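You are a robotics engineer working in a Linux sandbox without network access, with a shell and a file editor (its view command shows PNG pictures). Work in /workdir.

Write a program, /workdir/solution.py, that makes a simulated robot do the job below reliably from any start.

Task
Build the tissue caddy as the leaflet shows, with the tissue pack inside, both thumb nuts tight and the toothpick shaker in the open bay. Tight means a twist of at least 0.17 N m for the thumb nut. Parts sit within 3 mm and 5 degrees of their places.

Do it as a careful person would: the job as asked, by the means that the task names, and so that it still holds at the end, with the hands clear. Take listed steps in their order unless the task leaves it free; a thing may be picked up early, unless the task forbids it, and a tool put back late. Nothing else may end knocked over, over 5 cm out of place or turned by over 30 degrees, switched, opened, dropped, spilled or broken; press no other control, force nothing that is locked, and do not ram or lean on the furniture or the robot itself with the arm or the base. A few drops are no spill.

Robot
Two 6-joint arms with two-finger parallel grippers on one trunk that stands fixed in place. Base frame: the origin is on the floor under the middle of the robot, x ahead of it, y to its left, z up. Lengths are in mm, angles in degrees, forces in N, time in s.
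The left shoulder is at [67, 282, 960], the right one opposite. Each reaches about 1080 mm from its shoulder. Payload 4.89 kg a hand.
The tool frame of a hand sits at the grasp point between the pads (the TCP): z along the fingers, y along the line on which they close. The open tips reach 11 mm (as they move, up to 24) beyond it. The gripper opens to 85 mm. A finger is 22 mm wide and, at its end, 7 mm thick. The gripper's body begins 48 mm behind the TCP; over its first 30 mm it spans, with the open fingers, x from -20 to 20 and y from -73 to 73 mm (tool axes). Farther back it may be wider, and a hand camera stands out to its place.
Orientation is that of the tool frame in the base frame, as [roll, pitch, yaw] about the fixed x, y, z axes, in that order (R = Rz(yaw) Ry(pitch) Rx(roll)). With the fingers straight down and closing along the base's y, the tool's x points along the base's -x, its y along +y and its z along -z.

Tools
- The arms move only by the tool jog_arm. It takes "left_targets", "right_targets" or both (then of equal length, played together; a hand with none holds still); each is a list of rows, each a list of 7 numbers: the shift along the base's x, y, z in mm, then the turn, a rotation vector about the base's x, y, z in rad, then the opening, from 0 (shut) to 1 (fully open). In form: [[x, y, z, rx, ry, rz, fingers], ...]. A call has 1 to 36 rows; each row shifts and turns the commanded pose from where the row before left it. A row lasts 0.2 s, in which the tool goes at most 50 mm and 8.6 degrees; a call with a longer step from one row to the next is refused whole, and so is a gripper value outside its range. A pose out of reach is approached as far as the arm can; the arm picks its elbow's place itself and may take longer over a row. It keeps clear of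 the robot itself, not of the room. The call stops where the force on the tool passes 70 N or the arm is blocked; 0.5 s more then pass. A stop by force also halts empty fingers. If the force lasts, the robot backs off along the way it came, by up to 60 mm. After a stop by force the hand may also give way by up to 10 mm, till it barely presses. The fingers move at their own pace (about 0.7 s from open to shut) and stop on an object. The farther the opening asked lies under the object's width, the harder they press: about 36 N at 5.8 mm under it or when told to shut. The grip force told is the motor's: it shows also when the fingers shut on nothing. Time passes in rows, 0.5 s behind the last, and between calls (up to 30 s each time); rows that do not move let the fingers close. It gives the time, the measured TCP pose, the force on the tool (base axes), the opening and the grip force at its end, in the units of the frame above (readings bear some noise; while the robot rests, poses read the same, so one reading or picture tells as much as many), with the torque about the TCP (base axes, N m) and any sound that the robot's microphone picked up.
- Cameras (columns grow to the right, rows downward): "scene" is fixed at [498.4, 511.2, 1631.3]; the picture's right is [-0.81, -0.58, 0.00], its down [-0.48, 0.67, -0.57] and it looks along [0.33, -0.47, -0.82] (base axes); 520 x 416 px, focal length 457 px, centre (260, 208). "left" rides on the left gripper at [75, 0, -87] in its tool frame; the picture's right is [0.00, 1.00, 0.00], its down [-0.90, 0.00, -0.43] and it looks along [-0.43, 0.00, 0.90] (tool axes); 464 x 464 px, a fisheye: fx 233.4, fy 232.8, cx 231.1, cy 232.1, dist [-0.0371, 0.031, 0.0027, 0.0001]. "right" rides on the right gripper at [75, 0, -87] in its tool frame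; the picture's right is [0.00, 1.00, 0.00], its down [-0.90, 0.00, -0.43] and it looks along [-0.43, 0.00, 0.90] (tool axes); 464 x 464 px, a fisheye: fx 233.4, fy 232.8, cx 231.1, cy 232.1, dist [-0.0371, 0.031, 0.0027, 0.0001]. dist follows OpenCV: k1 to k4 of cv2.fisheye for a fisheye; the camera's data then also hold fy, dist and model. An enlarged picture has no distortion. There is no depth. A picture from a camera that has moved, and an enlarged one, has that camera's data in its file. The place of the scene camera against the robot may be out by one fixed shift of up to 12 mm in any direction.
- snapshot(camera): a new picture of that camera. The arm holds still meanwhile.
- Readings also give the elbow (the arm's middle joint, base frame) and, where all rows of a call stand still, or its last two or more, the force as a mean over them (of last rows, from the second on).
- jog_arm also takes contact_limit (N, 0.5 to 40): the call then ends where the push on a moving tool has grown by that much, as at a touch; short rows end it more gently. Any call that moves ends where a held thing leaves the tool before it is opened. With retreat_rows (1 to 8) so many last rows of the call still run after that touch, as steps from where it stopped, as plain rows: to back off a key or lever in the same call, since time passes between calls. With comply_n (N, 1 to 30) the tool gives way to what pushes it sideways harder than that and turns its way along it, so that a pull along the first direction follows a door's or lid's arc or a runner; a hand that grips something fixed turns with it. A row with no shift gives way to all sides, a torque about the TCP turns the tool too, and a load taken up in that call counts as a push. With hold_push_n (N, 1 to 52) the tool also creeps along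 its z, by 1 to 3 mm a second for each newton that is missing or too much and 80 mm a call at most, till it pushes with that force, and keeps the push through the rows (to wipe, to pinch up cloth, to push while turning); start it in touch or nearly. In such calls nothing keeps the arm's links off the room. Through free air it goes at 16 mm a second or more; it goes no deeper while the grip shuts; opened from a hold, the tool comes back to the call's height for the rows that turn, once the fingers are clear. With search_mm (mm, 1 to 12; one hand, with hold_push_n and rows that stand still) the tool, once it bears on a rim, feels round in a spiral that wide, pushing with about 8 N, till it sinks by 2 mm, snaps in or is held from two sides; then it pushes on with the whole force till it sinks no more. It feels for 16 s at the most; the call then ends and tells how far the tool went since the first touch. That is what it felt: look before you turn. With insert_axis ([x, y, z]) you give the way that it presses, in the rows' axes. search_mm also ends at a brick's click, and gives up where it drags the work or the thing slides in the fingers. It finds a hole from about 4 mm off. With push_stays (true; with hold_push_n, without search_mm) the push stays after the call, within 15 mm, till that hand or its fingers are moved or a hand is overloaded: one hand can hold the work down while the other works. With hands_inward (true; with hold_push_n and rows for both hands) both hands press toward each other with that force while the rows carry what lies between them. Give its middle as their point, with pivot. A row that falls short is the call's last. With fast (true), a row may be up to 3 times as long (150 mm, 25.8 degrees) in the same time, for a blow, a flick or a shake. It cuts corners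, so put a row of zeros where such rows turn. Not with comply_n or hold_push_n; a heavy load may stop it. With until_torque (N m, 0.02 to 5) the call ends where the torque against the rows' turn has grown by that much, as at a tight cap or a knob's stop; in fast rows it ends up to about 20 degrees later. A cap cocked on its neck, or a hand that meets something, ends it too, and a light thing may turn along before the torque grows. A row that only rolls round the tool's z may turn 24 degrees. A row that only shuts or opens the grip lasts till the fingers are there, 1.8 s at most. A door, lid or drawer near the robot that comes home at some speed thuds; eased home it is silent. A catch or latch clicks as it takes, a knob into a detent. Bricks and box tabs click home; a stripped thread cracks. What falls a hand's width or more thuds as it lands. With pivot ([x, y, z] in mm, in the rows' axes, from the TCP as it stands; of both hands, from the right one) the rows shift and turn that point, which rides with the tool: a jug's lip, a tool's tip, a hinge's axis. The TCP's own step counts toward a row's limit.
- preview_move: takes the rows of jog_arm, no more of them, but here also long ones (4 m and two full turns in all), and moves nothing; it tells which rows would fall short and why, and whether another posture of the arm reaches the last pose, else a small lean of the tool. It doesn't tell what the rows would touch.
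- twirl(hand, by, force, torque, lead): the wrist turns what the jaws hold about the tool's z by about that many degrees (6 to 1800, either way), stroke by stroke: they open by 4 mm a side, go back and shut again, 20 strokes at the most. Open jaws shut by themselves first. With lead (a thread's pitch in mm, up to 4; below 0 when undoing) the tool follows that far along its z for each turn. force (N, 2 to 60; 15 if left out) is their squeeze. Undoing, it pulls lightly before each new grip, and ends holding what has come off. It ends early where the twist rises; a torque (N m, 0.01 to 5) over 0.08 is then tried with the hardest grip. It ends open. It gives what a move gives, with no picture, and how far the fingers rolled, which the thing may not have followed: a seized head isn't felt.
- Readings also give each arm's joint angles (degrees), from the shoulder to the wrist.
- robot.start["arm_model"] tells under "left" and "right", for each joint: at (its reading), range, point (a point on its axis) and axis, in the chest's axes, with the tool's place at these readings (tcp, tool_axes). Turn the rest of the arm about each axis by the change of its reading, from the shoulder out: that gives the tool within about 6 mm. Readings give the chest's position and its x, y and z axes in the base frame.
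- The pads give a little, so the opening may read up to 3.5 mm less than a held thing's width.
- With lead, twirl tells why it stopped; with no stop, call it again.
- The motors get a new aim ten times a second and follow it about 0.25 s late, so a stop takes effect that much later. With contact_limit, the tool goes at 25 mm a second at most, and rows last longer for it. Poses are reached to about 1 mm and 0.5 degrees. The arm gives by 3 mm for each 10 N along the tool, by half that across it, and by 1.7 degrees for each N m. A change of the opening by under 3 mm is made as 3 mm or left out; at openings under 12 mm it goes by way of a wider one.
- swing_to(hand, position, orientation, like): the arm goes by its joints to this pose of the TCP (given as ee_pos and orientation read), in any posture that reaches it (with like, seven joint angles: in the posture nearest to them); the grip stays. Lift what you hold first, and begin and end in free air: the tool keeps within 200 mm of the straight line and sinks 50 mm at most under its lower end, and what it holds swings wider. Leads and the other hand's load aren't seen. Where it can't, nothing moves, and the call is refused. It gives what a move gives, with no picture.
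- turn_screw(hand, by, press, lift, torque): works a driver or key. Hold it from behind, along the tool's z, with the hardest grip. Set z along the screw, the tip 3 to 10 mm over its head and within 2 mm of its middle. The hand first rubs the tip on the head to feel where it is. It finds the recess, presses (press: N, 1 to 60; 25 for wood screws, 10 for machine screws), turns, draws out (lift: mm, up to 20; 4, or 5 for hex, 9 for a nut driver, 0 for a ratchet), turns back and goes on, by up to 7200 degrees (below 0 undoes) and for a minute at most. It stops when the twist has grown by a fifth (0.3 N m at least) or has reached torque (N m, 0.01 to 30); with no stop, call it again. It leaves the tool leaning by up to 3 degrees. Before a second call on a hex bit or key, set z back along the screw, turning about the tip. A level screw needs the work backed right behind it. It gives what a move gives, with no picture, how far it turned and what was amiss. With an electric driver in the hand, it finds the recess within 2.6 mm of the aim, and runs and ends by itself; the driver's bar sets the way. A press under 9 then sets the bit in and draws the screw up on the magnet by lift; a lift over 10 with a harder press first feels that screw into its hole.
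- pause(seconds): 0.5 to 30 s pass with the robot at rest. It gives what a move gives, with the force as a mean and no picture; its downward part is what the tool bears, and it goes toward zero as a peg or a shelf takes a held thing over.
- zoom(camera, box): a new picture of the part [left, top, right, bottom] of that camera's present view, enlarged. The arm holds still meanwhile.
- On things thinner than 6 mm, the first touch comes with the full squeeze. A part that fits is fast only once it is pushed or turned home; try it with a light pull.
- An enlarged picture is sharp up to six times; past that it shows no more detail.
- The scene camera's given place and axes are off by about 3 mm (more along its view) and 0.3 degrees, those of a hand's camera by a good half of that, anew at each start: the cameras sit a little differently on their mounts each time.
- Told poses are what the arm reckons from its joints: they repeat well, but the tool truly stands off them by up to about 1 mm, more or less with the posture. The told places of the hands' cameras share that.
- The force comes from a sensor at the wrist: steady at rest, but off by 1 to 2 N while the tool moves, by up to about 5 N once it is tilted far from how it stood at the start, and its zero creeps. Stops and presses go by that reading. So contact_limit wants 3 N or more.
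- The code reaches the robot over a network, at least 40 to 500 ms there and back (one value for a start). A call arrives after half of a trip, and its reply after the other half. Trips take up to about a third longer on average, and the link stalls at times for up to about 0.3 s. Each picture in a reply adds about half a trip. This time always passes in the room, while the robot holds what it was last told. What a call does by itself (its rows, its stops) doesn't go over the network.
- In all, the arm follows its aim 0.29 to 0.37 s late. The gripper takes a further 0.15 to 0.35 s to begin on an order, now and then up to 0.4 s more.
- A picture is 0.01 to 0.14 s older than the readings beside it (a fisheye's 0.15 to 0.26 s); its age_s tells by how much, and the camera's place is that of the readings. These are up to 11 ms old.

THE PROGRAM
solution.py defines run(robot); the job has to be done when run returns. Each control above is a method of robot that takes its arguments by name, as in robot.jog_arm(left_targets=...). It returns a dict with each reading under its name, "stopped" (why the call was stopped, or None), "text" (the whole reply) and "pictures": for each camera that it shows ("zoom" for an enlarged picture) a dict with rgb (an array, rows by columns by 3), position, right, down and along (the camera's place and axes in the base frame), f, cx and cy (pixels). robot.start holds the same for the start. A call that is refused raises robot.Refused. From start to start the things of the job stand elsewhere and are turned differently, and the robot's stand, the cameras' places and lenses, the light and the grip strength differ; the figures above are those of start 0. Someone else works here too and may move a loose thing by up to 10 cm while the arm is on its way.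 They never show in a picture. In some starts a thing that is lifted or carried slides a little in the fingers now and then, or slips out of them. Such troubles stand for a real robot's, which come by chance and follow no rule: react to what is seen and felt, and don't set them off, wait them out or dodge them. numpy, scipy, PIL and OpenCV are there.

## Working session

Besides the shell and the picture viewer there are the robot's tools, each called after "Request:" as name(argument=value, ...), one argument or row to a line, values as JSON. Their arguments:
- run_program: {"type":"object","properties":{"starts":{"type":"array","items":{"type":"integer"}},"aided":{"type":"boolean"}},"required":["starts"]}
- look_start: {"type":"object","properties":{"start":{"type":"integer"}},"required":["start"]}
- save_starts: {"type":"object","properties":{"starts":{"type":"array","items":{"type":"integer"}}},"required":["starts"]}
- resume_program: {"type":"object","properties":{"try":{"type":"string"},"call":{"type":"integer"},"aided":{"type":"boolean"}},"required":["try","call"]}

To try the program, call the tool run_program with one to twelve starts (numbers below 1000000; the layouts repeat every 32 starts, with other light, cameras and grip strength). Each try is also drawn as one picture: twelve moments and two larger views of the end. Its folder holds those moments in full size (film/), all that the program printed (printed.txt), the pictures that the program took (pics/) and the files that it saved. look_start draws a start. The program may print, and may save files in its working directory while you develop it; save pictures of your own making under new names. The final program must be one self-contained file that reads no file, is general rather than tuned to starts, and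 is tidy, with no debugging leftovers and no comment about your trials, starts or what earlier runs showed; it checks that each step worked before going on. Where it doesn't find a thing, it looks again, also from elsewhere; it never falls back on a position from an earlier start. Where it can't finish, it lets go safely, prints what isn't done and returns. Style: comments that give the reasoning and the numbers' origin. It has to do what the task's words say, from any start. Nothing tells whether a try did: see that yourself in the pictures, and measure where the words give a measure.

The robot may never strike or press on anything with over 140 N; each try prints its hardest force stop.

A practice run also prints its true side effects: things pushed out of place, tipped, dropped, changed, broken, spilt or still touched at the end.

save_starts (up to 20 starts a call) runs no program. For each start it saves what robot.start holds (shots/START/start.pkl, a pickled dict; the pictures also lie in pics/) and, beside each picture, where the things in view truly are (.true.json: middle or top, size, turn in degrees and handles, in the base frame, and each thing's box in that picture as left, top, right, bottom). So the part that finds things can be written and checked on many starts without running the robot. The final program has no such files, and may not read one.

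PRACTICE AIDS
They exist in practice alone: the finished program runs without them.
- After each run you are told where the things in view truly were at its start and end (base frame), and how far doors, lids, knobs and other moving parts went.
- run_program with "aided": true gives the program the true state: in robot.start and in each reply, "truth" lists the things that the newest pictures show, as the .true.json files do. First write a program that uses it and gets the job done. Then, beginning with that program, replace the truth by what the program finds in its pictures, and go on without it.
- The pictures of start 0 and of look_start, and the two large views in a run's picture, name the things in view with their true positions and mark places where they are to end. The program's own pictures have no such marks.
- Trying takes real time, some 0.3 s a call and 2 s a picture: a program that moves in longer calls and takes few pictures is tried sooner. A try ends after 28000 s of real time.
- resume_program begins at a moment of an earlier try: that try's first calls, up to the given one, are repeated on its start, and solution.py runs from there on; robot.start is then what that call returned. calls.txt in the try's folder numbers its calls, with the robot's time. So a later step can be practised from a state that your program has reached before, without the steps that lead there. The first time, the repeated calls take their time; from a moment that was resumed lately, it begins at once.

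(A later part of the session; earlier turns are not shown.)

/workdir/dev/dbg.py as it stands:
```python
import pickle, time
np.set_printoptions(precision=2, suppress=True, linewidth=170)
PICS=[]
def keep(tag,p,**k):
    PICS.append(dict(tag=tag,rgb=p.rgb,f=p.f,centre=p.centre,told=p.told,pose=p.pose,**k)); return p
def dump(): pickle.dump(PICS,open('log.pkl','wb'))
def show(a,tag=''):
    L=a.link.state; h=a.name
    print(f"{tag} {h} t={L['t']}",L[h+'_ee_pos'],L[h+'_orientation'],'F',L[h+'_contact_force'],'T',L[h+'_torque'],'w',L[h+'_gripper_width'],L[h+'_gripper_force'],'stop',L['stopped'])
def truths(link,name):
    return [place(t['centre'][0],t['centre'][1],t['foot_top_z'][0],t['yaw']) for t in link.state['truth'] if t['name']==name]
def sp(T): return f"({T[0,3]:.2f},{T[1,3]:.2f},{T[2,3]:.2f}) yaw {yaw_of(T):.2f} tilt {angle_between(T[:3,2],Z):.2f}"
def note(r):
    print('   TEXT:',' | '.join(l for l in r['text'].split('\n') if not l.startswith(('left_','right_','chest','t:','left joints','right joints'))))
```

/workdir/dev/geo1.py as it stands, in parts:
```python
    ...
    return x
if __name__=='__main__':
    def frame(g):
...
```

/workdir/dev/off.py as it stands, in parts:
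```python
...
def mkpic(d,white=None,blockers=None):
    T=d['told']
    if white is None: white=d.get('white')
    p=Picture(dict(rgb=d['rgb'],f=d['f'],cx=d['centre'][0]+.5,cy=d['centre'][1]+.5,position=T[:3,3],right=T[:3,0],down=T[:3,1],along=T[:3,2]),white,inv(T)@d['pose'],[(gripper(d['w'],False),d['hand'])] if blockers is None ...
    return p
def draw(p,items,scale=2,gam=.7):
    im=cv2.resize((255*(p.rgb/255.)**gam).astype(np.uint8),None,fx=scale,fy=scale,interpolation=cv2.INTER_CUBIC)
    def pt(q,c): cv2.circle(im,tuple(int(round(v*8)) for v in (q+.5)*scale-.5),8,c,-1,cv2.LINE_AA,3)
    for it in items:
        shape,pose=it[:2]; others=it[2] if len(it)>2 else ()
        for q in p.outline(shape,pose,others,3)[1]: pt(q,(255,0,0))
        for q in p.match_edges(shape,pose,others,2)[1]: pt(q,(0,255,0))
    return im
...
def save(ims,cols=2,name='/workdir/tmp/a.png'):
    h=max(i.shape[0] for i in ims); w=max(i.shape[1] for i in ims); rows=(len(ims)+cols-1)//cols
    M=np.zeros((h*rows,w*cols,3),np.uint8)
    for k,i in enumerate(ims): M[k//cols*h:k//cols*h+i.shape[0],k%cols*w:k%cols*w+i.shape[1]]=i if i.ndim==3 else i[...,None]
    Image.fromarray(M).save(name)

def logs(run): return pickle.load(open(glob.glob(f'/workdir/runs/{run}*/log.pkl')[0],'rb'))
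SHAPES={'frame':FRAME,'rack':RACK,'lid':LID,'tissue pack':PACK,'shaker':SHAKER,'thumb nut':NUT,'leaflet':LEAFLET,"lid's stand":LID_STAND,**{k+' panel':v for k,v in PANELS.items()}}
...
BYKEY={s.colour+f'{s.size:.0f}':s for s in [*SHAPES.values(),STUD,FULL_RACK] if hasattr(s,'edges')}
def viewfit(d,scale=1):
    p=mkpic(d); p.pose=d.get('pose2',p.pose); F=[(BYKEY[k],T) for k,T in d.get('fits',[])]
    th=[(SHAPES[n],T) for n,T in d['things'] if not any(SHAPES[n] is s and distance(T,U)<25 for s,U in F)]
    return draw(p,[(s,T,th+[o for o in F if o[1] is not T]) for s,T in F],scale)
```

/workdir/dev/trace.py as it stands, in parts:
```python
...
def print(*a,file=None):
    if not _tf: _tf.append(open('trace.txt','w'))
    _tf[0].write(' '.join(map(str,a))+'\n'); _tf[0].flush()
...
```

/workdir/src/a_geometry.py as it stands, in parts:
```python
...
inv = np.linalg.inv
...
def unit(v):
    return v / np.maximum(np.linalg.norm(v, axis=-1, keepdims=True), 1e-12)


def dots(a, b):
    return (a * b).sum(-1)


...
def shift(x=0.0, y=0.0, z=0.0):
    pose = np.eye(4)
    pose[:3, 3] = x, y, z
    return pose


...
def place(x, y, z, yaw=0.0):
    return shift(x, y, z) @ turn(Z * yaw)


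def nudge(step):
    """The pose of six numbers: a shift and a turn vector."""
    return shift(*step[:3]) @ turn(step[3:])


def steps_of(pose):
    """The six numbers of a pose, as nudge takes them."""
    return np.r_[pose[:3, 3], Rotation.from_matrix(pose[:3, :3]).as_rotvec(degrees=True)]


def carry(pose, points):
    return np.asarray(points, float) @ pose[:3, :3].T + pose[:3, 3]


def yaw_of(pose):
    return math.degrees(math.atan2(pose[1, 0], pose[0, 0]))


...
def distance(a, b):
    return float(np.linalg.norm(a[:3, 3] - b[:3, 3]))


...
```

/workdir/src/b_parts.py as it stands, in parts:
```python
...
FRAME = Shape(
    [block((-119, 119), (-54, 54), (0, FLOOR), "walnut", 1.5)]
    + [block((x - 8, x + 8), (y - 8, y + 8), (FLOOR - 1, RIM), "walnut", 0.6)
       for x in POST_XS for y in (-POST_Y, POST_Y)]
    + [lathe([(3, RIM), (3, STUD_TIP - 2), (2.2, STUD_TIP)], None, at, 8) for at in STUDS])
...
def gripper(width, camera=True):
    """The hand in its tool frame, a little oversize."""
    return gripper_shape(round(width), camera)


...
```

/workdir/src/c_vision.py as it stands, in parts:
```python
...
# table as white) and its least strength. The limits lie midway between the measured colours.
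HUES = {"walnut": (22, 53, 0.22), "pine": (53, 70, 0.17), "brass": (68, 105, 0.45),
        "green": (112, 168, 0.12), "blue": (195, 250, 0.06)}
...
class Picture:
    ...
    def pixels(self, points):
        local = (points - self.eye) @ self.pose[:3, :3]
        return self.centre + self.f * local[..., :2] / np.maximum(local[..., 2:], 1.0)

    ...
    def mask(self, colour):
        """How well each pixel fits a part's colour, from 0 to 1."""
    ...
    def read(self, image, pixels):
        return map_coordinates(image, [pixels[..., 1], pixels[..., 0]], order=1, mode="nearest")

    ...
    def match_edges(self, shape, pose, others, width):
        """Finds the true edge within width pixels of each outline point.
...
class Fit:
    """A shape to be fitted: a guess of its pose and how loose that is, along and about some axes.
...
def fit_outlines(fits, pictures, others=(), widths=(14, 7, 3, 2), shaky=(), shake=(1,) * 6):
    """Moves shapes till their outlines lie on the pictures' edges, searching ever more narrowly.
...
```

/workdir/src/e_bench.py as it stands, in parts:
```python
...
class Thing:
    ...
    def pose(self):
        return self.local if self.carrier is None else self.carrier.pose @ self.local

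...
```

View /workdir/tmp/a.png

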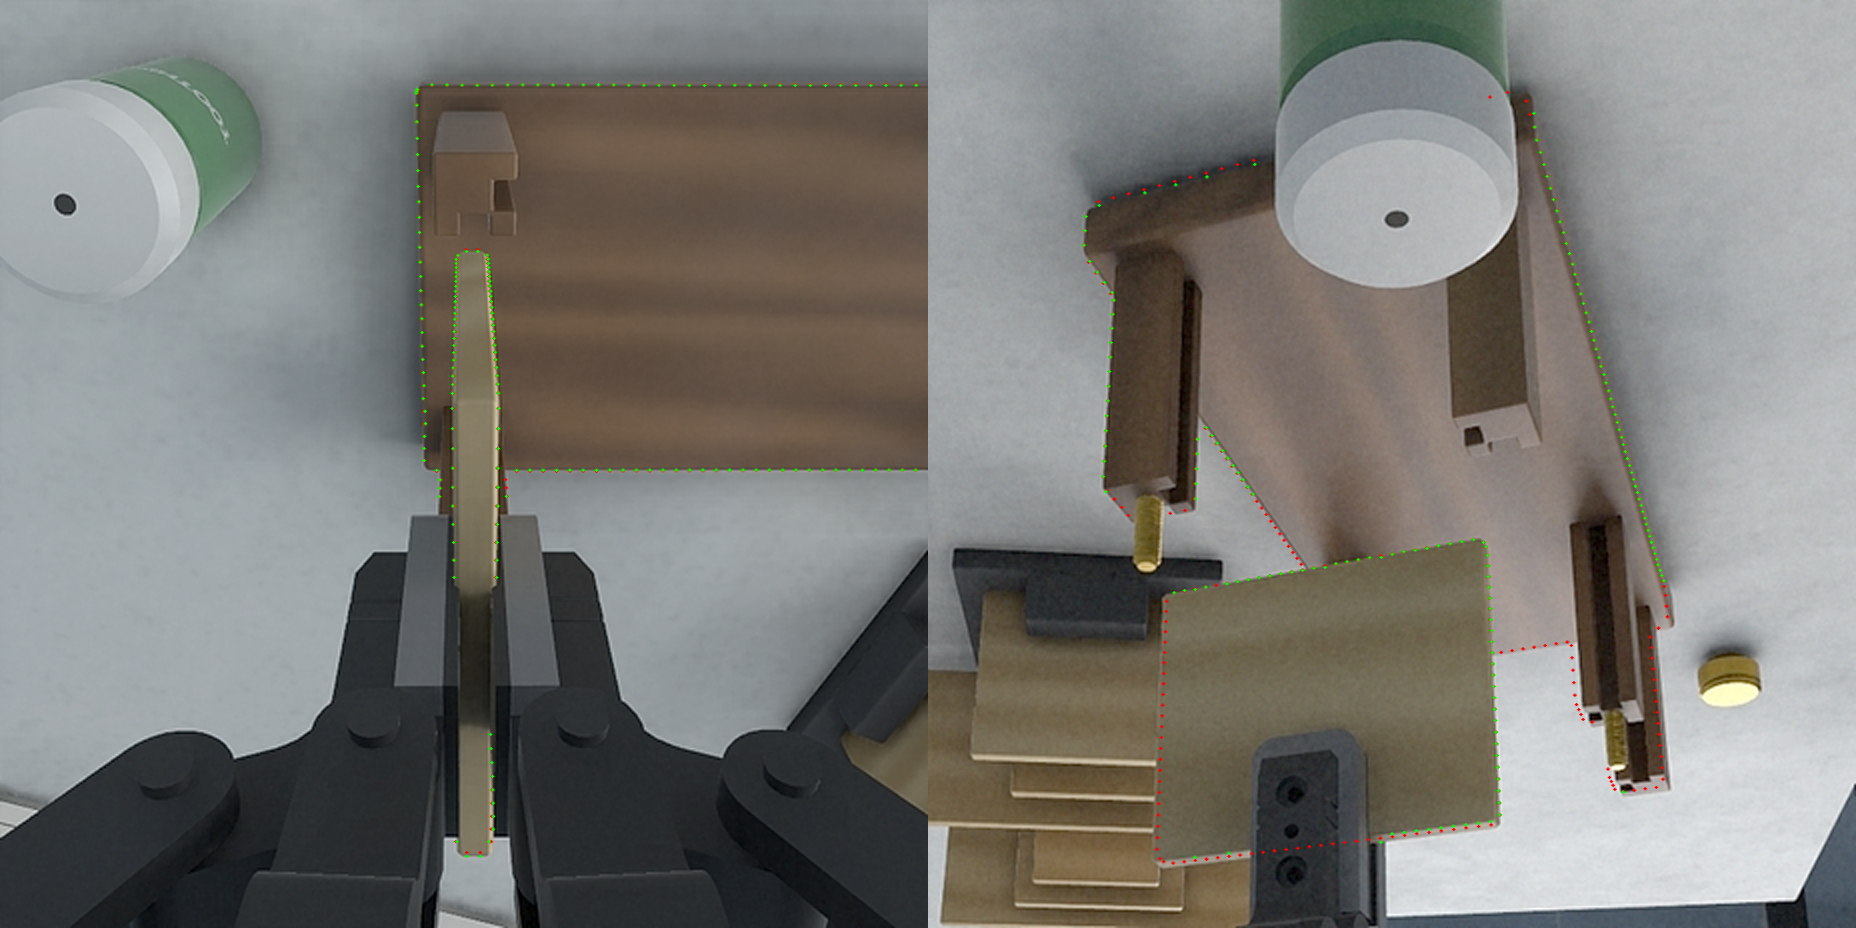

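```bash
cd /workdir && cat > tmp/t.py <<'EOF'
exec(open('/workdir/dev/off.py').read())
np.set_printoptions(precision=2,suppress=True)
ims=[]
for r,k in (('020_start42',16),('020_start33',19),('020_start34',18),('020_start37',16)):
    d=logs(r)[k]; p=mkpic(d)
    R,G,B=np.moveaxis(p.logs,-1,0)
    ims+= [p.rgb,(p.mask('walnut')*255).astype(np.uint8),np.clip((R-G)*500+50,0,255).astype(np.uint8),np.clip((G-B)*400+50,0,255).astype(np.uint8)]
    if k==16 and '42' in r:
        for x,y in ((320,310),(300,250),(330,200),(200,200),(250,350),(400,350),(100,250),(200,320),(60,380)): print(x,y,(R-G)[y-2:y+3,x-2:x+3].mean().round(2),(G-B)[y-2:y+3,x-2:x+3].mean().round(2),G[y,x].round(2))
save([cv2.resize(i,None,fx=.8,fy=.8,interpolation=cv2.INTER_AREA) for i in ims],4)
EOF
python3 tmp/t.py
```

```text
320 310 0.13 0.08 0.01
300 250 0.14 0.06 -0.21
330 200 0.15 0.08 -0.36
200 200 0.19 0.11 -0.48
250 350 0.11 0.3 -0.44
400 350 0.04 0.33 0.69
100 250 0.15 0.1 -0.5
200 320 0.15 0.38 -0.61
60 380 0.19 0.34 0.12
```

View /workdir/tmp/a.png

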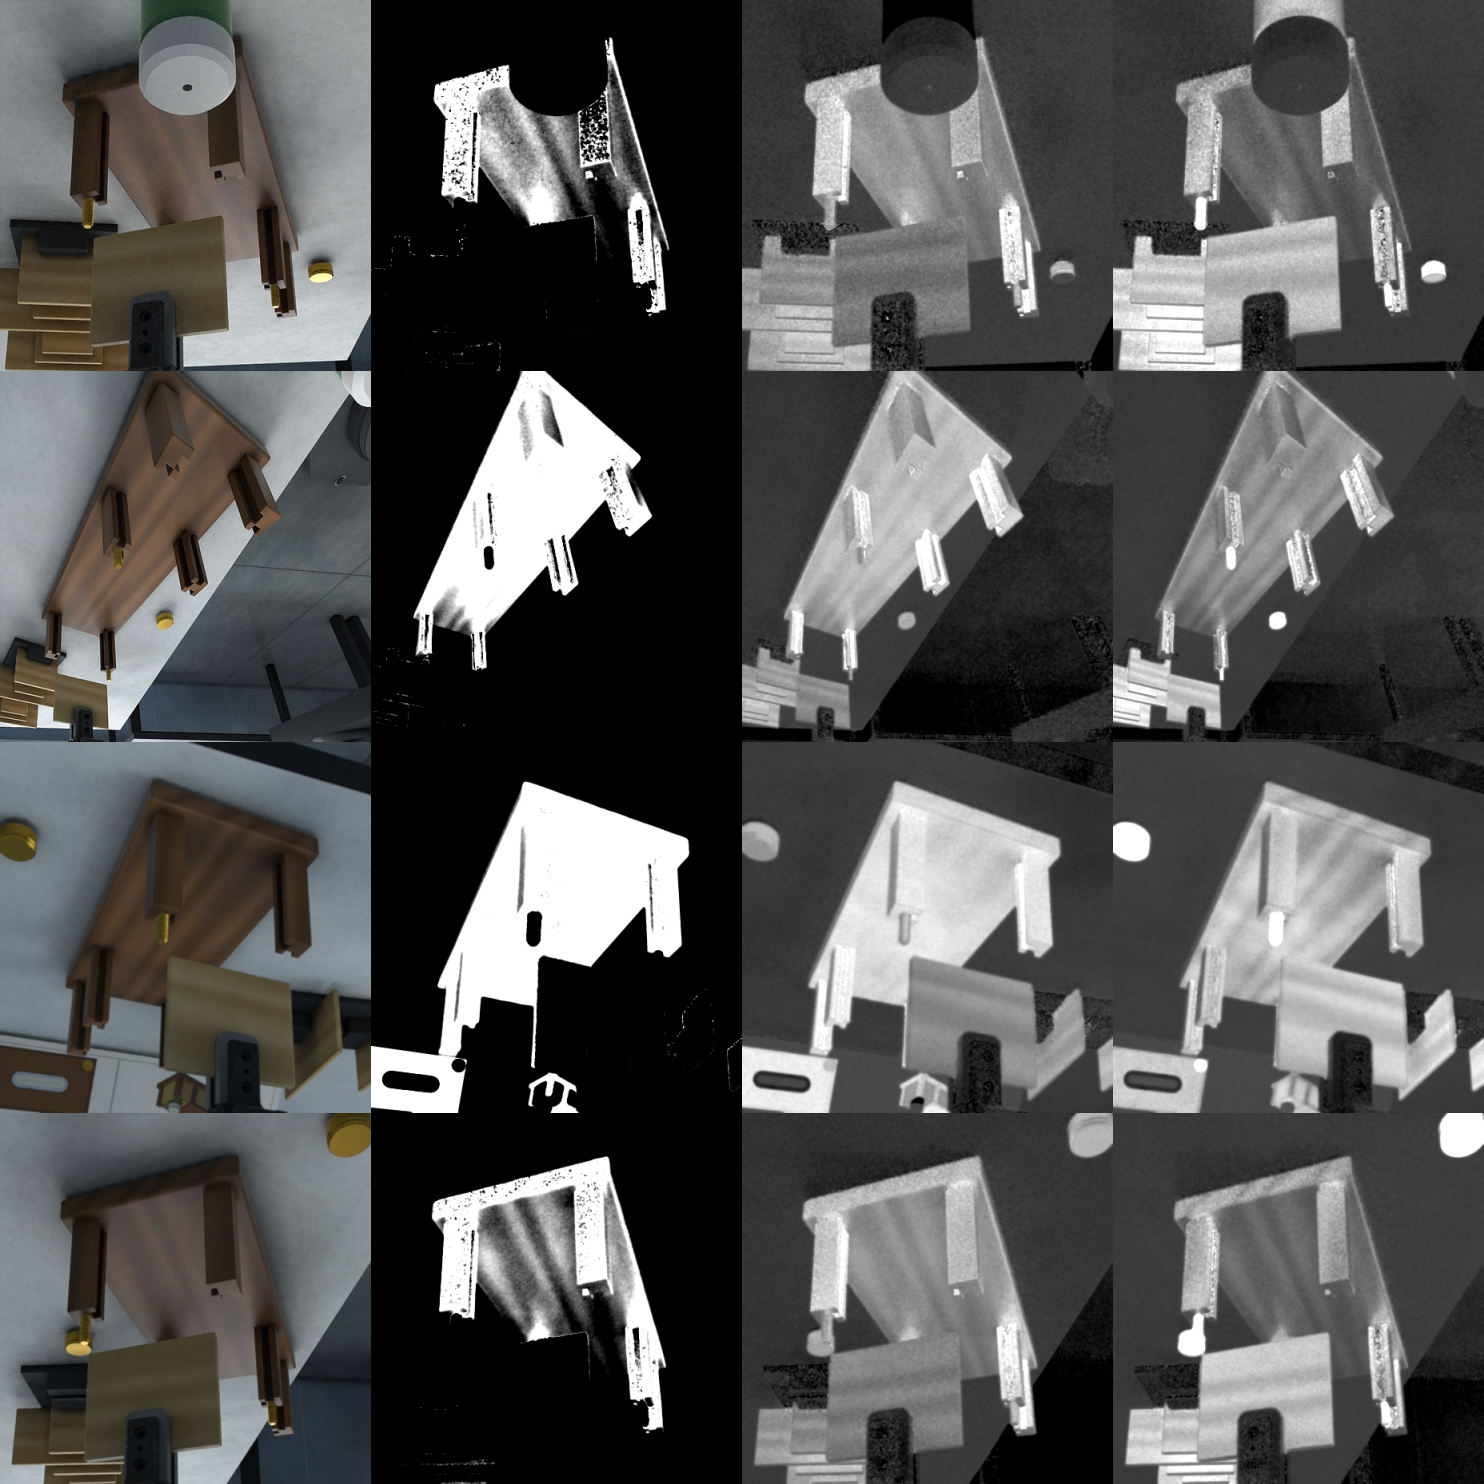

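```bash
cd /workdir && sed -i 's/"walnut": (22, 53, 0.22)/"walnut": (15, 53, 0.09)/' src/c_vision.py && cat > tmp/t.py <<'EOF'
exec(open('/workdir/dev/off.py').read())
np.set_printoptions(precision=2,suppress=True)
ims=[]
for r,k in (('020_start34',18),('020_start42',16)):
    d=logs(r)[k]; p=mkpic(d); th=[(SHAPES[n],T) for n,T in d['things']]
    F=Fit(FRAME,th[0][1],[.001]*6)
    print(steps_of(fit_outlines([F],[p],th[1:],(8,4,2),shaky=[p],shake=(3,3,3,.1,.1,.1))),F.share)
    im=draw(p,[],2)
    pts,px,nr,_=p.match_edges(FRAME,F.pose,th[1:],4); q=p.pixels(carry(F.pose,pts)); e=dots(px-q,nr)
    for a,n,v in zip(q,nr,e): cv2.line(im,tuple(np.int32((a+.5)*2)),tuple(np.int32((a+.5+n*v*8)*2)),(255,0,0) if v>0 else (0,255,255),1,cv2.LINE_AA)
    ims.append(im)
save(ims,2)
EOF
python3 tmp/t.py
```

```text
[ 0.19 -0.39 -3.83  0.04  0.21 -0.06] 0.8125
[ 0.74 -0.49 -1.45  0.01 -0.12  0.04] 0.7844311377245509
```

View /workdir/tmp/a.png

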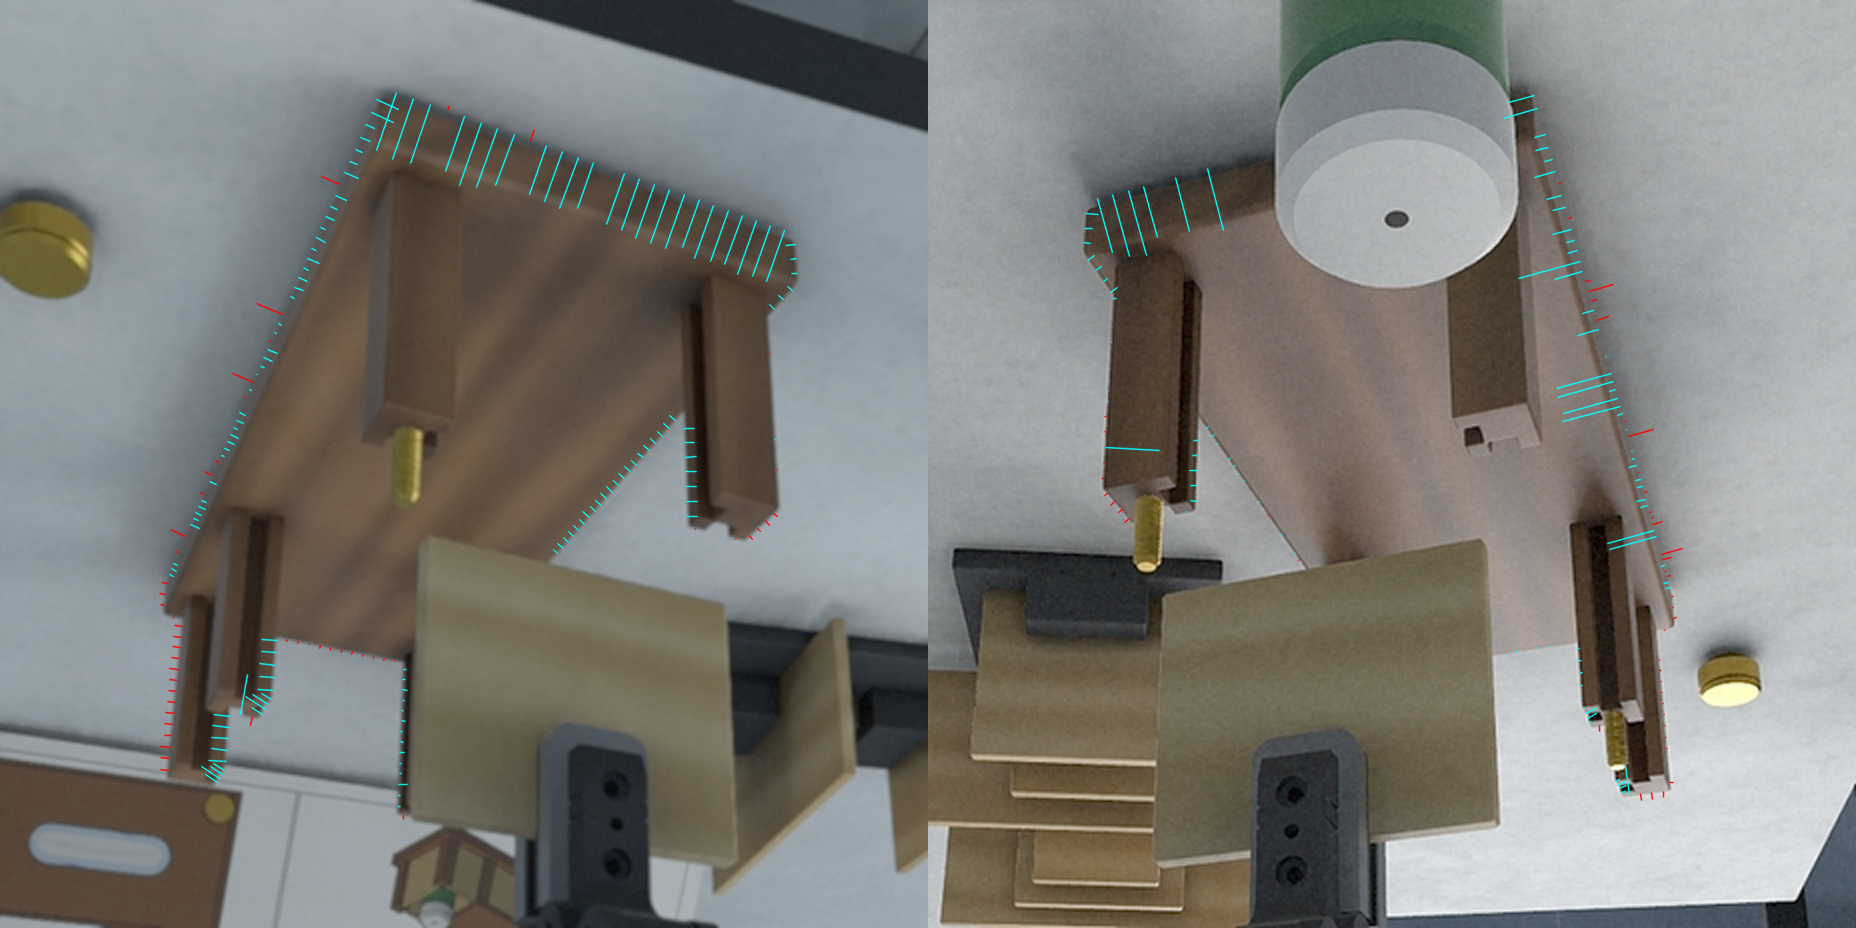

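```bash
cd /workdir && cat > tmp/t.py <<'EOF'
exec(open('/workdir/dev/off.py').read())
np.set_printoptions(precision=2,suppress=True,linewidth=200)
rows=[]
for s in range(32,44):
    L=logs(f'020_start{s}')
    for k,d in enumerate(L):
        if not any(n=='walnut274' for n,_ in d.get('fits',[])) or k>24: continue
        p=mkpic(d); th=[(SHAPES[n],T) for n,T in d['things']]; T=[T for n,T in d['fits'] if n=='walnut274'][0]; T=place(*T[:2,3],740,yaw_of(T))
        pts,px,nr,_=p.match_edges(FRAME,T,th[1:],6)
        if len(pts)<120: continue
        P0=p.pose; use=pts[:,2]>4
        def res(x):
            p.pose=P0@nudge(x); return dots(px-p.pixels(carry(T,pts)),nr)
        x=least_squares(lambda x:np.r_[res(x)[use],x/[3,3,2,.1,.1,.1]],np.zeros(6),loss='cauchy',f_scale=.5).x
        e=res(x); ray=pts-carry(inv(T),p.eye); mm=e*np.linalg.norm(ray,axis=1)/p.f*((unit(ray)@T[:3,:3].T@p.pose[:3,2])**1.5)
        for q,r,m in zip(pts,ray,mm): rows.append((*q,*r,m,s,k))
R=np.array(rows); np.save('tmp/R.npy',R); print(len(R))
def tab(name,sel,ang):
    print(name,*[f"{a}:{np.median(R[sel&(abs(ang-a)<5),6]):.2f}({(sel&(abs(ang-a)<5)).sum()})" for a in range(-85,90,10) if (sel&(abs(ang-a)<5)).sum()>25])
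for ax,nm,half in ((0,'end',119),(1,'side',54)):
    sg=np.sign(R[:,ax]); ang=np.degrees(np.arctan2(-R[:,3+ax]*sg,-R[:,5]))
    on=(abs(R[:,ax])>half-1.7)&(abs(R[:,1-ax])<(50,115)[ax])
    tab(nm+' bottom',on&(R[:,2]<2),ang); tab(nm+' top',on&(R[:,2]>14)&(R[:,2]<16.5),ang)
post=(R[:,2]>18)&(R[:,2]<76); inner=(abs(R[:,1])<40)
for nm,sel in (('post outer',post&~inner),('post inner',post&inner),('post top',R[:,2]>77)): print(nm,np.percentile(R[sel,6],[25,50,75]),sel.sum())
EOF
python3 tmp/t.py
```

```text
39572
end bottom 5:-0.51(242) 15:-0.40(132) 25:-0.91(69) 35:-1.34(185) 45:-1.79(77)
end top -65:-0.06(79) -55:0.02(42) -45:-0.08(732) -35:-0.06(770) -25:-0.07(658) -15:-0.06(1384) -5:-0.05(675)
side bottom -5:3.55(42) 5:-0.56(4248) 15:-0.40(1942) 25:-0.47(244)
side top -45:-0.04(161) -35:-0.02(1677) -25:-0.03(3836) -15:-0.04(1839) -5:-0.02(2118)
post outer [-0.22 -0.11 -0.03] 7587
post inner [-0.26 -0.14 -0.07] 4665
post top [-0.08  0.05  0.14] 4803
```

```bash
cd /workdir && sed -i 's/"walnut": (15, 53, 0.09)/"walnut": (15, 53, 0.10)/' src/c_vision.py && sed -i 's/\[block((-119, 119), (-54, 54), (0, FLOOR), "walnut", 1.5)\]/[block((-119, 119), (-54, 54), (2, FLOOR), "walnut", 1.5)]  # it stands on low feet/' src/b_parts.py && cat > dev/meas.py <<'EOF'
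exec(open('/workdir/dev/off.py').read())
np.set_printoptions(precision=2,suppress=True,linewidth=200)
def pairs(runs):
    for r in runs:
        L=logs(r)
        for k in range(len(L)-1):
            a,b=L[k],L[k+1]
            if len(a.get('fits',[]))==2 and a['fits'][0][0].startswith('walnut27') and b['call']==a['call']+1 and a['arm']!=b['arm'] and a['fits'][1][0].startswith('pine'): yield r,k,a,b
def job(x):
    r,k,a,b=x
    own=mkpic(a,blockers=[(gripper(a['w'],False),a['hand']),(gripper(b['w']),b['hand'])]); side=mkpic(b,blockers=[(gripper(b['w'],False),b['hand']),(gripper(a['w']),a['hand'])])
    th=[(SHAPES[n],T) for n,T in a['things']]; S=BYKEY[a['fits'][1][0]]
    H=min([T for s,T in th if s is S],key=lambda T:distance(T,a['hand'])); F=th[0][1]
    fr=Fit(FRAME,place(*F[:2,3],740,yaw_of(F)),(10,10,.7,.1,.1,5)); he=Fit(S,H,(10,1,10,.3,10,.15),a['hand']@shift(z=14))
    c=fit_outlines([fr,he],[own,side],[o for o in th[1:] if o[1] is not H],(16,8,4,2),shaky=[side],shake=(1.5,1.5,1.5,.1,.1,.1))
    old=inv(a['fits'][0][1])@a['fits'][1][1]; new=inv(fr.pose)@he.pose
    return r,k,np.r_[fr.pose[2,3]-740,steps_of(c)[:3],fr.share,he.share,steps_of(inv(old)@new)]
if __name__=='__main__':
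    from multiprocessing import Pool
    out=Pool(2).map(job,list(pairs([f'020_start{s}' for s in range(32,44)])))
    A=np.array([o[2] for o in out]); print(len(A),'z cam(3) shares change(6)\n',A.mean(0),'\n',A.std(0))
    for r,k,v in out:
        if abs(v[6])>1 or abs(v[7])>.3 or abs(v[3])>3.5: print(r[-2:],k,v)
EOF
sed -i "s/^BYKEY=.*/&\nBYKEY['walnut274']=FRAME/" dev/off.py; OMP_NUM_THREADS=1 python3 dev/meas.py
```

```text
72 z cam(3) shares change(6)
 [-0.67 -0.12 -0.52 -0.6   0.89  0.83  0.05  0.01  0.22  0.01  0.01  0.01] 
 [0.47 1.12 0.65 0.8  0.05 0.08 0.85 0.13 1.12 0.06 0.19 0.1 ]
32 20 [-0.5  -1.13 -0.32 -1.02  0.85  0.74  1.36 -0.25 -0.9   0.1   0.25  0.05]
32 22 [-0.58 -1.19 -0.31 -0.84  0.87  0.7   1.22 -0.2  -0.89  0.08  0.37  0.06]
32 24 [-0.54 -1.05  0.02 -0.99  0.86  0.73  1.16 -0.16 -0.81  0.07  0.34  0.03]
32 26 [-0.53 -0.95  0.06 -0.92  0.84  0.75  1.26 -0.18 -0.85  0.04  0.35  0.02]
33 18 [-0.55 -2.06 -0.45 -0.74  0.9   0.86 -2.58 -0.11 -3.08 -0.27  0.12 -0.04]
33 34 [-0.36 -0.48 -0.01  0.53  0.83  0.87  0.65 -0.3   1.05 -0.02  0.07 -0.02]
38 40 [-0.14  1.17  0.22 -0.68  0.88  0.94  1.19  0.01 -0.21 -0.11 -0.07 -0.03]
39 15 [-1.54 -0.69 -0.25  0.53  0.92  0.73  0.21  0.39  1.29 -0.08 -0.03  0.18]
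40 36 [-0.    0.84 -0.99 -0.95  0.84  0.84 -2.26 -0.01  0.78 -0.04  0.17 -0.09]
40 38 [ 0.16  0.82 -0.79 -1.03  0.83  0.85 -2.25  0.05  0.58 -0.    0.12 -0.08]
40 40 [-0.04  0.7  -1.19 -1.32  0.85  0.86 -2.27  0.04  0.57 -0.01  0.15 -0.09]
40 42 [-0.05  0.83 -0.98 -1.17  0.81  0.85 -2.29  0.04  0.67 -0.01  0.21 -0.08]
41 18 [-1.14  0.88  0.12 -0.11  0.92  0.76 -1.03  0.29 -0.44 -0.09  0.55 -0.23]
42 15 [-1.38 -0.4  -1.5  -1.46  0.88  0.76  1.23 -0.15 -0.98 -0.01  0.03 -0.08]
42 17 [-1.26 -0.34 -1.14 -1.    0.94  0.78  1.14 -0.13  0.44 -0.02  0.05 -0.04]
42 19 [-1.26 -0.6  -1.27 -1.04  0.91  0.72  1.15 -0.15  0.45 -0.01  0.03 -0.06]
42 21 [-1.13 -0.35 -0.95 -1.21  0.9   0.77  1.07 -0.16  0.52  0.02  0.05 -0.09]
```

```bash
cd /workdir && f(){ grep -v '^  File\|^    [a-zA-Z^~]\|^      *\^\|^     *~\|TOUCH' | cut -c1-175; }; echo 34; sed -n '/\] fit_lid/,$p' runs/020_start34/trace.txt | f | head -14; echo 36;  tac runs/020_start36/trace.txt | sed '/\] fit_panel/q' | tac | f | head -9; echo 43; tac runs/020_start43/trace.txt | sed '/\] fit_nut/q' | tac | f | head -30; grep -c '!!' runs/020_start*/trace.txt | tr '\n' ' '
```

```text
34
[196 467s] fit_lid 
[196 467s] grip lid 
   grasp lid   46.0 right [ 815.46 -368.41  770.97] (-89.84908486837108, array([ 0.03,  0.01, -0.  ])) goal (709.32,19.18,817.82) yaw 174.17 tilt 0.03
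      fit walnut194 p[45] 0.87 n212 d [ 3.67 -1.57  0.27 -0.07  0.05  0.29] 
  [202 485s] opening 0.0 right [819.8, -370.0, 771.8] [-179.7, 0.0, 90.6] F [-0.2, -0.4, 0.5] T [0.02, -0.01, 0.04] w 36.0 26.5
      fit walnut274 p[46, 47] 0.81 n114 d [ 3.72 -1.12 -0.25 -0.    0.01  0.15] [ 1.71  0.37 -0.11 -0.03  0.01  0.06]
      fit walnut194 p[46, 47] 0.90 n362 d [-0.84  1.31  0.54 -0.22  0.14 -0.14] 
   in hand [-0.97 32.77 19.78 -0.47  0.07  0.01] frame (742.86,14.97,739.75) yaw -5.69 tilt 0.01
   [209 502s] settled [ 0.09 -0.02  0.12  0.03 -0.34  0.03]
  [210 504s] lower right 27.0 -> 9.0 right [708.0, -14.1, 853.7] [-179.5, 0.4, 174.4] F [0.0, -0.5, -1.6] T [0.01, 0.07, 0.03] w 36.0 26.9
  [211 506s] opening 46.0 right [708.7, -14.9, 854.0] [-179.5, 0.4, 174.4] F [-0.4, -0.5, -0.4] T [0.05, -0.07, 0.02] w 45.9 0.1
[212 507s] fit_nut thumb nut 
[212 507s] grip thumb nut 
[212 507s] set_aside thumb nut
36
[65 143s] fit_panel cross panel 
[65 143s] grip cross panel 
   grasp cross panel   14.0 left [860.07 166.69 812.84] (-4.30789932428134, array([ 0.02,  0.02, -0.  ])) goal (739.39,-64.02,754.63) yaw 6.02 tilt 0.03
      fit pine92 p[18] 0.99 n107 d [-0.99 -0.09  0.47  0.02 -0.    0.07] 
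  [71 156s] opening 0.0 left [859.0, 166.4, 812.9] [-180.0, -0.2, 175.8] F [-0.1, 0.8, 0.2] T [-0.02, -0.04, 0.0] w 4.9 27.4
      fit walnut274 p[19, 20] 0.78 n267 d [ 0.2  -0.59 -1.17  0.07  0.06  0.05] [-0.94 -0.97 -1.75  0.06 -0.06 -0.12]
      fit pine92 p[19, 20] 0.66 n123 d [-0.44 -0.81  0.88 -0.08 -0.    0.04] 
   in hand [-0.73 -0.51 66.18 -0.12 -0.19  0.08] frame (734.87,-19.87,738.83) yaw -83.93 tilt 0.09
   [81 174s] settled [ 0.28  0.09  0.05  0.06  0.06 -0.15]
43
[240 616s] fit_nut thumb nut 
[240 616s] grip thumb nut 
[240 616s] set_aside thumb nut
[240 616s] grip thumb nut 
   grasp thumb nut  right [1001.91 -211.87  771.72] (20.90808256329651, array([  7.14, -18.68,   0.  ])) goal (850.50,-160.00,740.00) yaw 35.91 tilt 0.00
      fit brass36 p[45] 0.96 n25 d [ -4.69  -3.06   0.19  -0.     0.   -18.79] 
  [246 629s] opening 0.0 right [997.5, -214.4, 772.0] [180.0, 20.1, -159.1] F [-0.5, -1.5, -0.1] T [0.17, -0.07, 0.03] w 22.8 23.7
  [248 635s] lower right 14.0 -> 11.8 right [845.2, -165.6, 772.1] [-179.9, 20.0, -129.1] F [0.1, -1.8, 0.6] T [0.18, 0.03, 0.02] w 22.8 23.6
  [249 636s] opening 38.0 right [845.1, -165.6, 772.1] [-179.9, 20.0, -129.1] F [0.1, -1.7, 0.1] T [0.19, 0.03, 0.03] w 38.8 0.2
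[250 638s] grip thumb nut 
   grasp thumb nut   33.0 right [ 850.33 -159.91  769.2 ] (5.873597345600374, array([-0.14, -0.01,  0.  ])) goal (793.17,-73.99,825.87) yaw 38.01 tilt 0.03
      fit brass36 p[46] 1.00 n27 d [-0.34  0.46  0.34 -0.   -0.    0.05] 
  [255 648s] opening 0.0 right [849.9, -159.6, 769.7] [-180.0, 0.3, -174.1] F [-0.1, -0.4, 1.0] T [0.08, -0.05, -0.01] w 22.8 23.9
      fit brass12 p[47] 0.46 n13 d [-1.08  1.51  0.02 -0.    0.   -0.  ] 
      fit brass36 p[47] 0.57 n12 d [-2.06 -0.16  0.03  0.   -0.   -0.  ] 
   [262 659s] settled [ 0.11 -0.1  -0.03 -0.1  -0.1  -0.  ]
  [263 660s] lower right 15.0 -> 7.9 right [789.7, -72.8, 862.4] [179.9, 0.1, -172.0] F [0.2, -0.6, 0.3] T [0.09, 0.06, 0.03] w 22.8 24.1
    [264 681s] twirl >> fingers rolled: 140.0 | strokes: 2 | stopped: the grip shut on nothing
  [264 681s] twirl right [790.0, -72.4, 858.9] [-179.9, -0.1, -132.1] F [-0.2, -0.7, -0.3] T [0.09, -0.05, 0.0] w 0.0 19.2
  [265 682s] opening 33.0 right [790.0, -72.4, 858.9] [-179.9, -0.1, -132.1] F [-0.2, -0.8, 0.1] T [0.11, -0.06, 0.0] w 32.8 0.1
[266 683s] fit_shaker 
[266 683s] grip shaker 
   grasp shaker   48.0 left [964.35 150.01 837.01] (-54.420205333032484, array([-16.27, -11.64,   0.  ])) goal (744.81,-86.82,755.89) yaw 98.01 tilt 0.03
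      !! truth thumb nut [ 742. -102.  767.] yaw 179.0 tilt 84 off [-51.17 -28.01 -66.37] 0
      fit green103 p[48] 0.77 n48 d [-1.14 -1.64  0.44 -0.01 -0.01 -8.64] 
  [272 696s] opening 36.0 left [963.6, 148.6, 836.9] [-179.8, 20.2, 125.4] F [0.5, -0.3, -0.1] T [0.05, 0.02, -0.02] w 39.2 18.1
      fit walnut274 p[49, 50] 0.74 n160 d [ 0.49  3.7   0.06  0.   -0.04  0.65] [-1.42 -1.47  1.68  0.01 -0.09 -0.08]
      fit green103 p[49, 50] 0.71 n91 d [ 0.35 -0.11  1.23  0.02 -0.59 -0.  ] 
   in hand [ 25.84  -0.23  94.61  -7.9   18.51 -44.76] frame (773.37,-13.58,740.06) yaw -111.33 tilt 0.04
   [281 715s] settled [-0.1   0.3  -0.07 -0.11 -0.17 -0.  ]
runs/020_start32/trace.txt:0 runs/020_start33/trace.txt:0 runs/020_start34/trace.txt:3 runs/020_start35/trace.txt:3 runs/020_start36/trace.txt:2 runs/020_start37/trace.txt:0 runs/020_start38/trace.txt:1 runs/020_start39/trace.txt:0 runs/020_start40/trace.txt:0 runs/020_start41/trace.txt:0 runs/020_start42/trace.txt:0 runs/020_start43/trace.txt:4 
```

```bash
cd /workdir && grep '!!' runs/020_start*/trace.txt | cut -c15-150; cat > tmp/t.py <<'EOF'
exec(open('/workdir/dev/off.py').read())
A=logs('020_start34'); B=logs('020_start43')
d=B[47]; p=mkpic(d)
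save([viewfit(A[46]),viewfit(A[47]),viewfit(B[47]),viewfit(B[43])],4)
EOF
python3 tmp/t.py
```

```text
34/trace.txt:      !! truth tissue pack [ 681. -278.  765.] yaw 148.0 tilt 0 off [-36.89  53.06   0.57] 1
34/trace.txt:      !! truth long panel [708. -20. 867.] yaw -6.0 tilt 0 off [ 0.44  0.42 -4.96] -0
34/trace.txt:      !! truth lid [712.  18. 831.] yaw -5.0 tilt 6 off [-0.26 -0.24 -6.64] 1
35/trace.txt:      !! truth shaker [698. 126. 783.] yaw 93.0 tilt 0 off [ 0.99 -5.45 -0.31] 0
35/trace.txt:      !! truth short panel [825.  67. 861.] yaw -18.0 tilt 0 off [  0.96   1.28 -13.11] 0
35/trace.txt:      !! truth lid [713.  62. 822.] yaw -19.0 tilt 0 off [ -1.31   0.42 -16.46] -1
36/trace.txt:      !! truth lid [ 960. -388.  756.] yaw -61.0 tilt 0 off [ 5.67 -3.36  0.26] 0
36/trace.txt:      !! truth shaker [709. 183. 783.] yaw 158.0 tilt 0 off [4.15 2.86 0.  ] 0
38/trace.txt:      !! truth tissue pack [748.   4. 765.] yaw 58.0 tilt 0 off [10.05 50.2   2.3 ] 0
43/trace.txt:      !! truth cross panel [813.  82. 867.] yaw -22.0 tilt 0 off [-0.49  0.27 -5.64] -0
43/trace.txt:      !! truth cross panel [ 736. -113.  868.] yaw -21.0 tilt 0 off [ 0.34  0.08 -5.72] 0
43/trace.txt:      !! truth long panel [747.  26. 866.] yaw 69.0 tilt 0 off [-0.05 -0.19 -6.91] 1
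43/trace.txt:      !! truth thumb nut [ 742. -102.  767.] yaw 179.0 tilt 84 off [-51.17 -28.01 -66.37] 0
```

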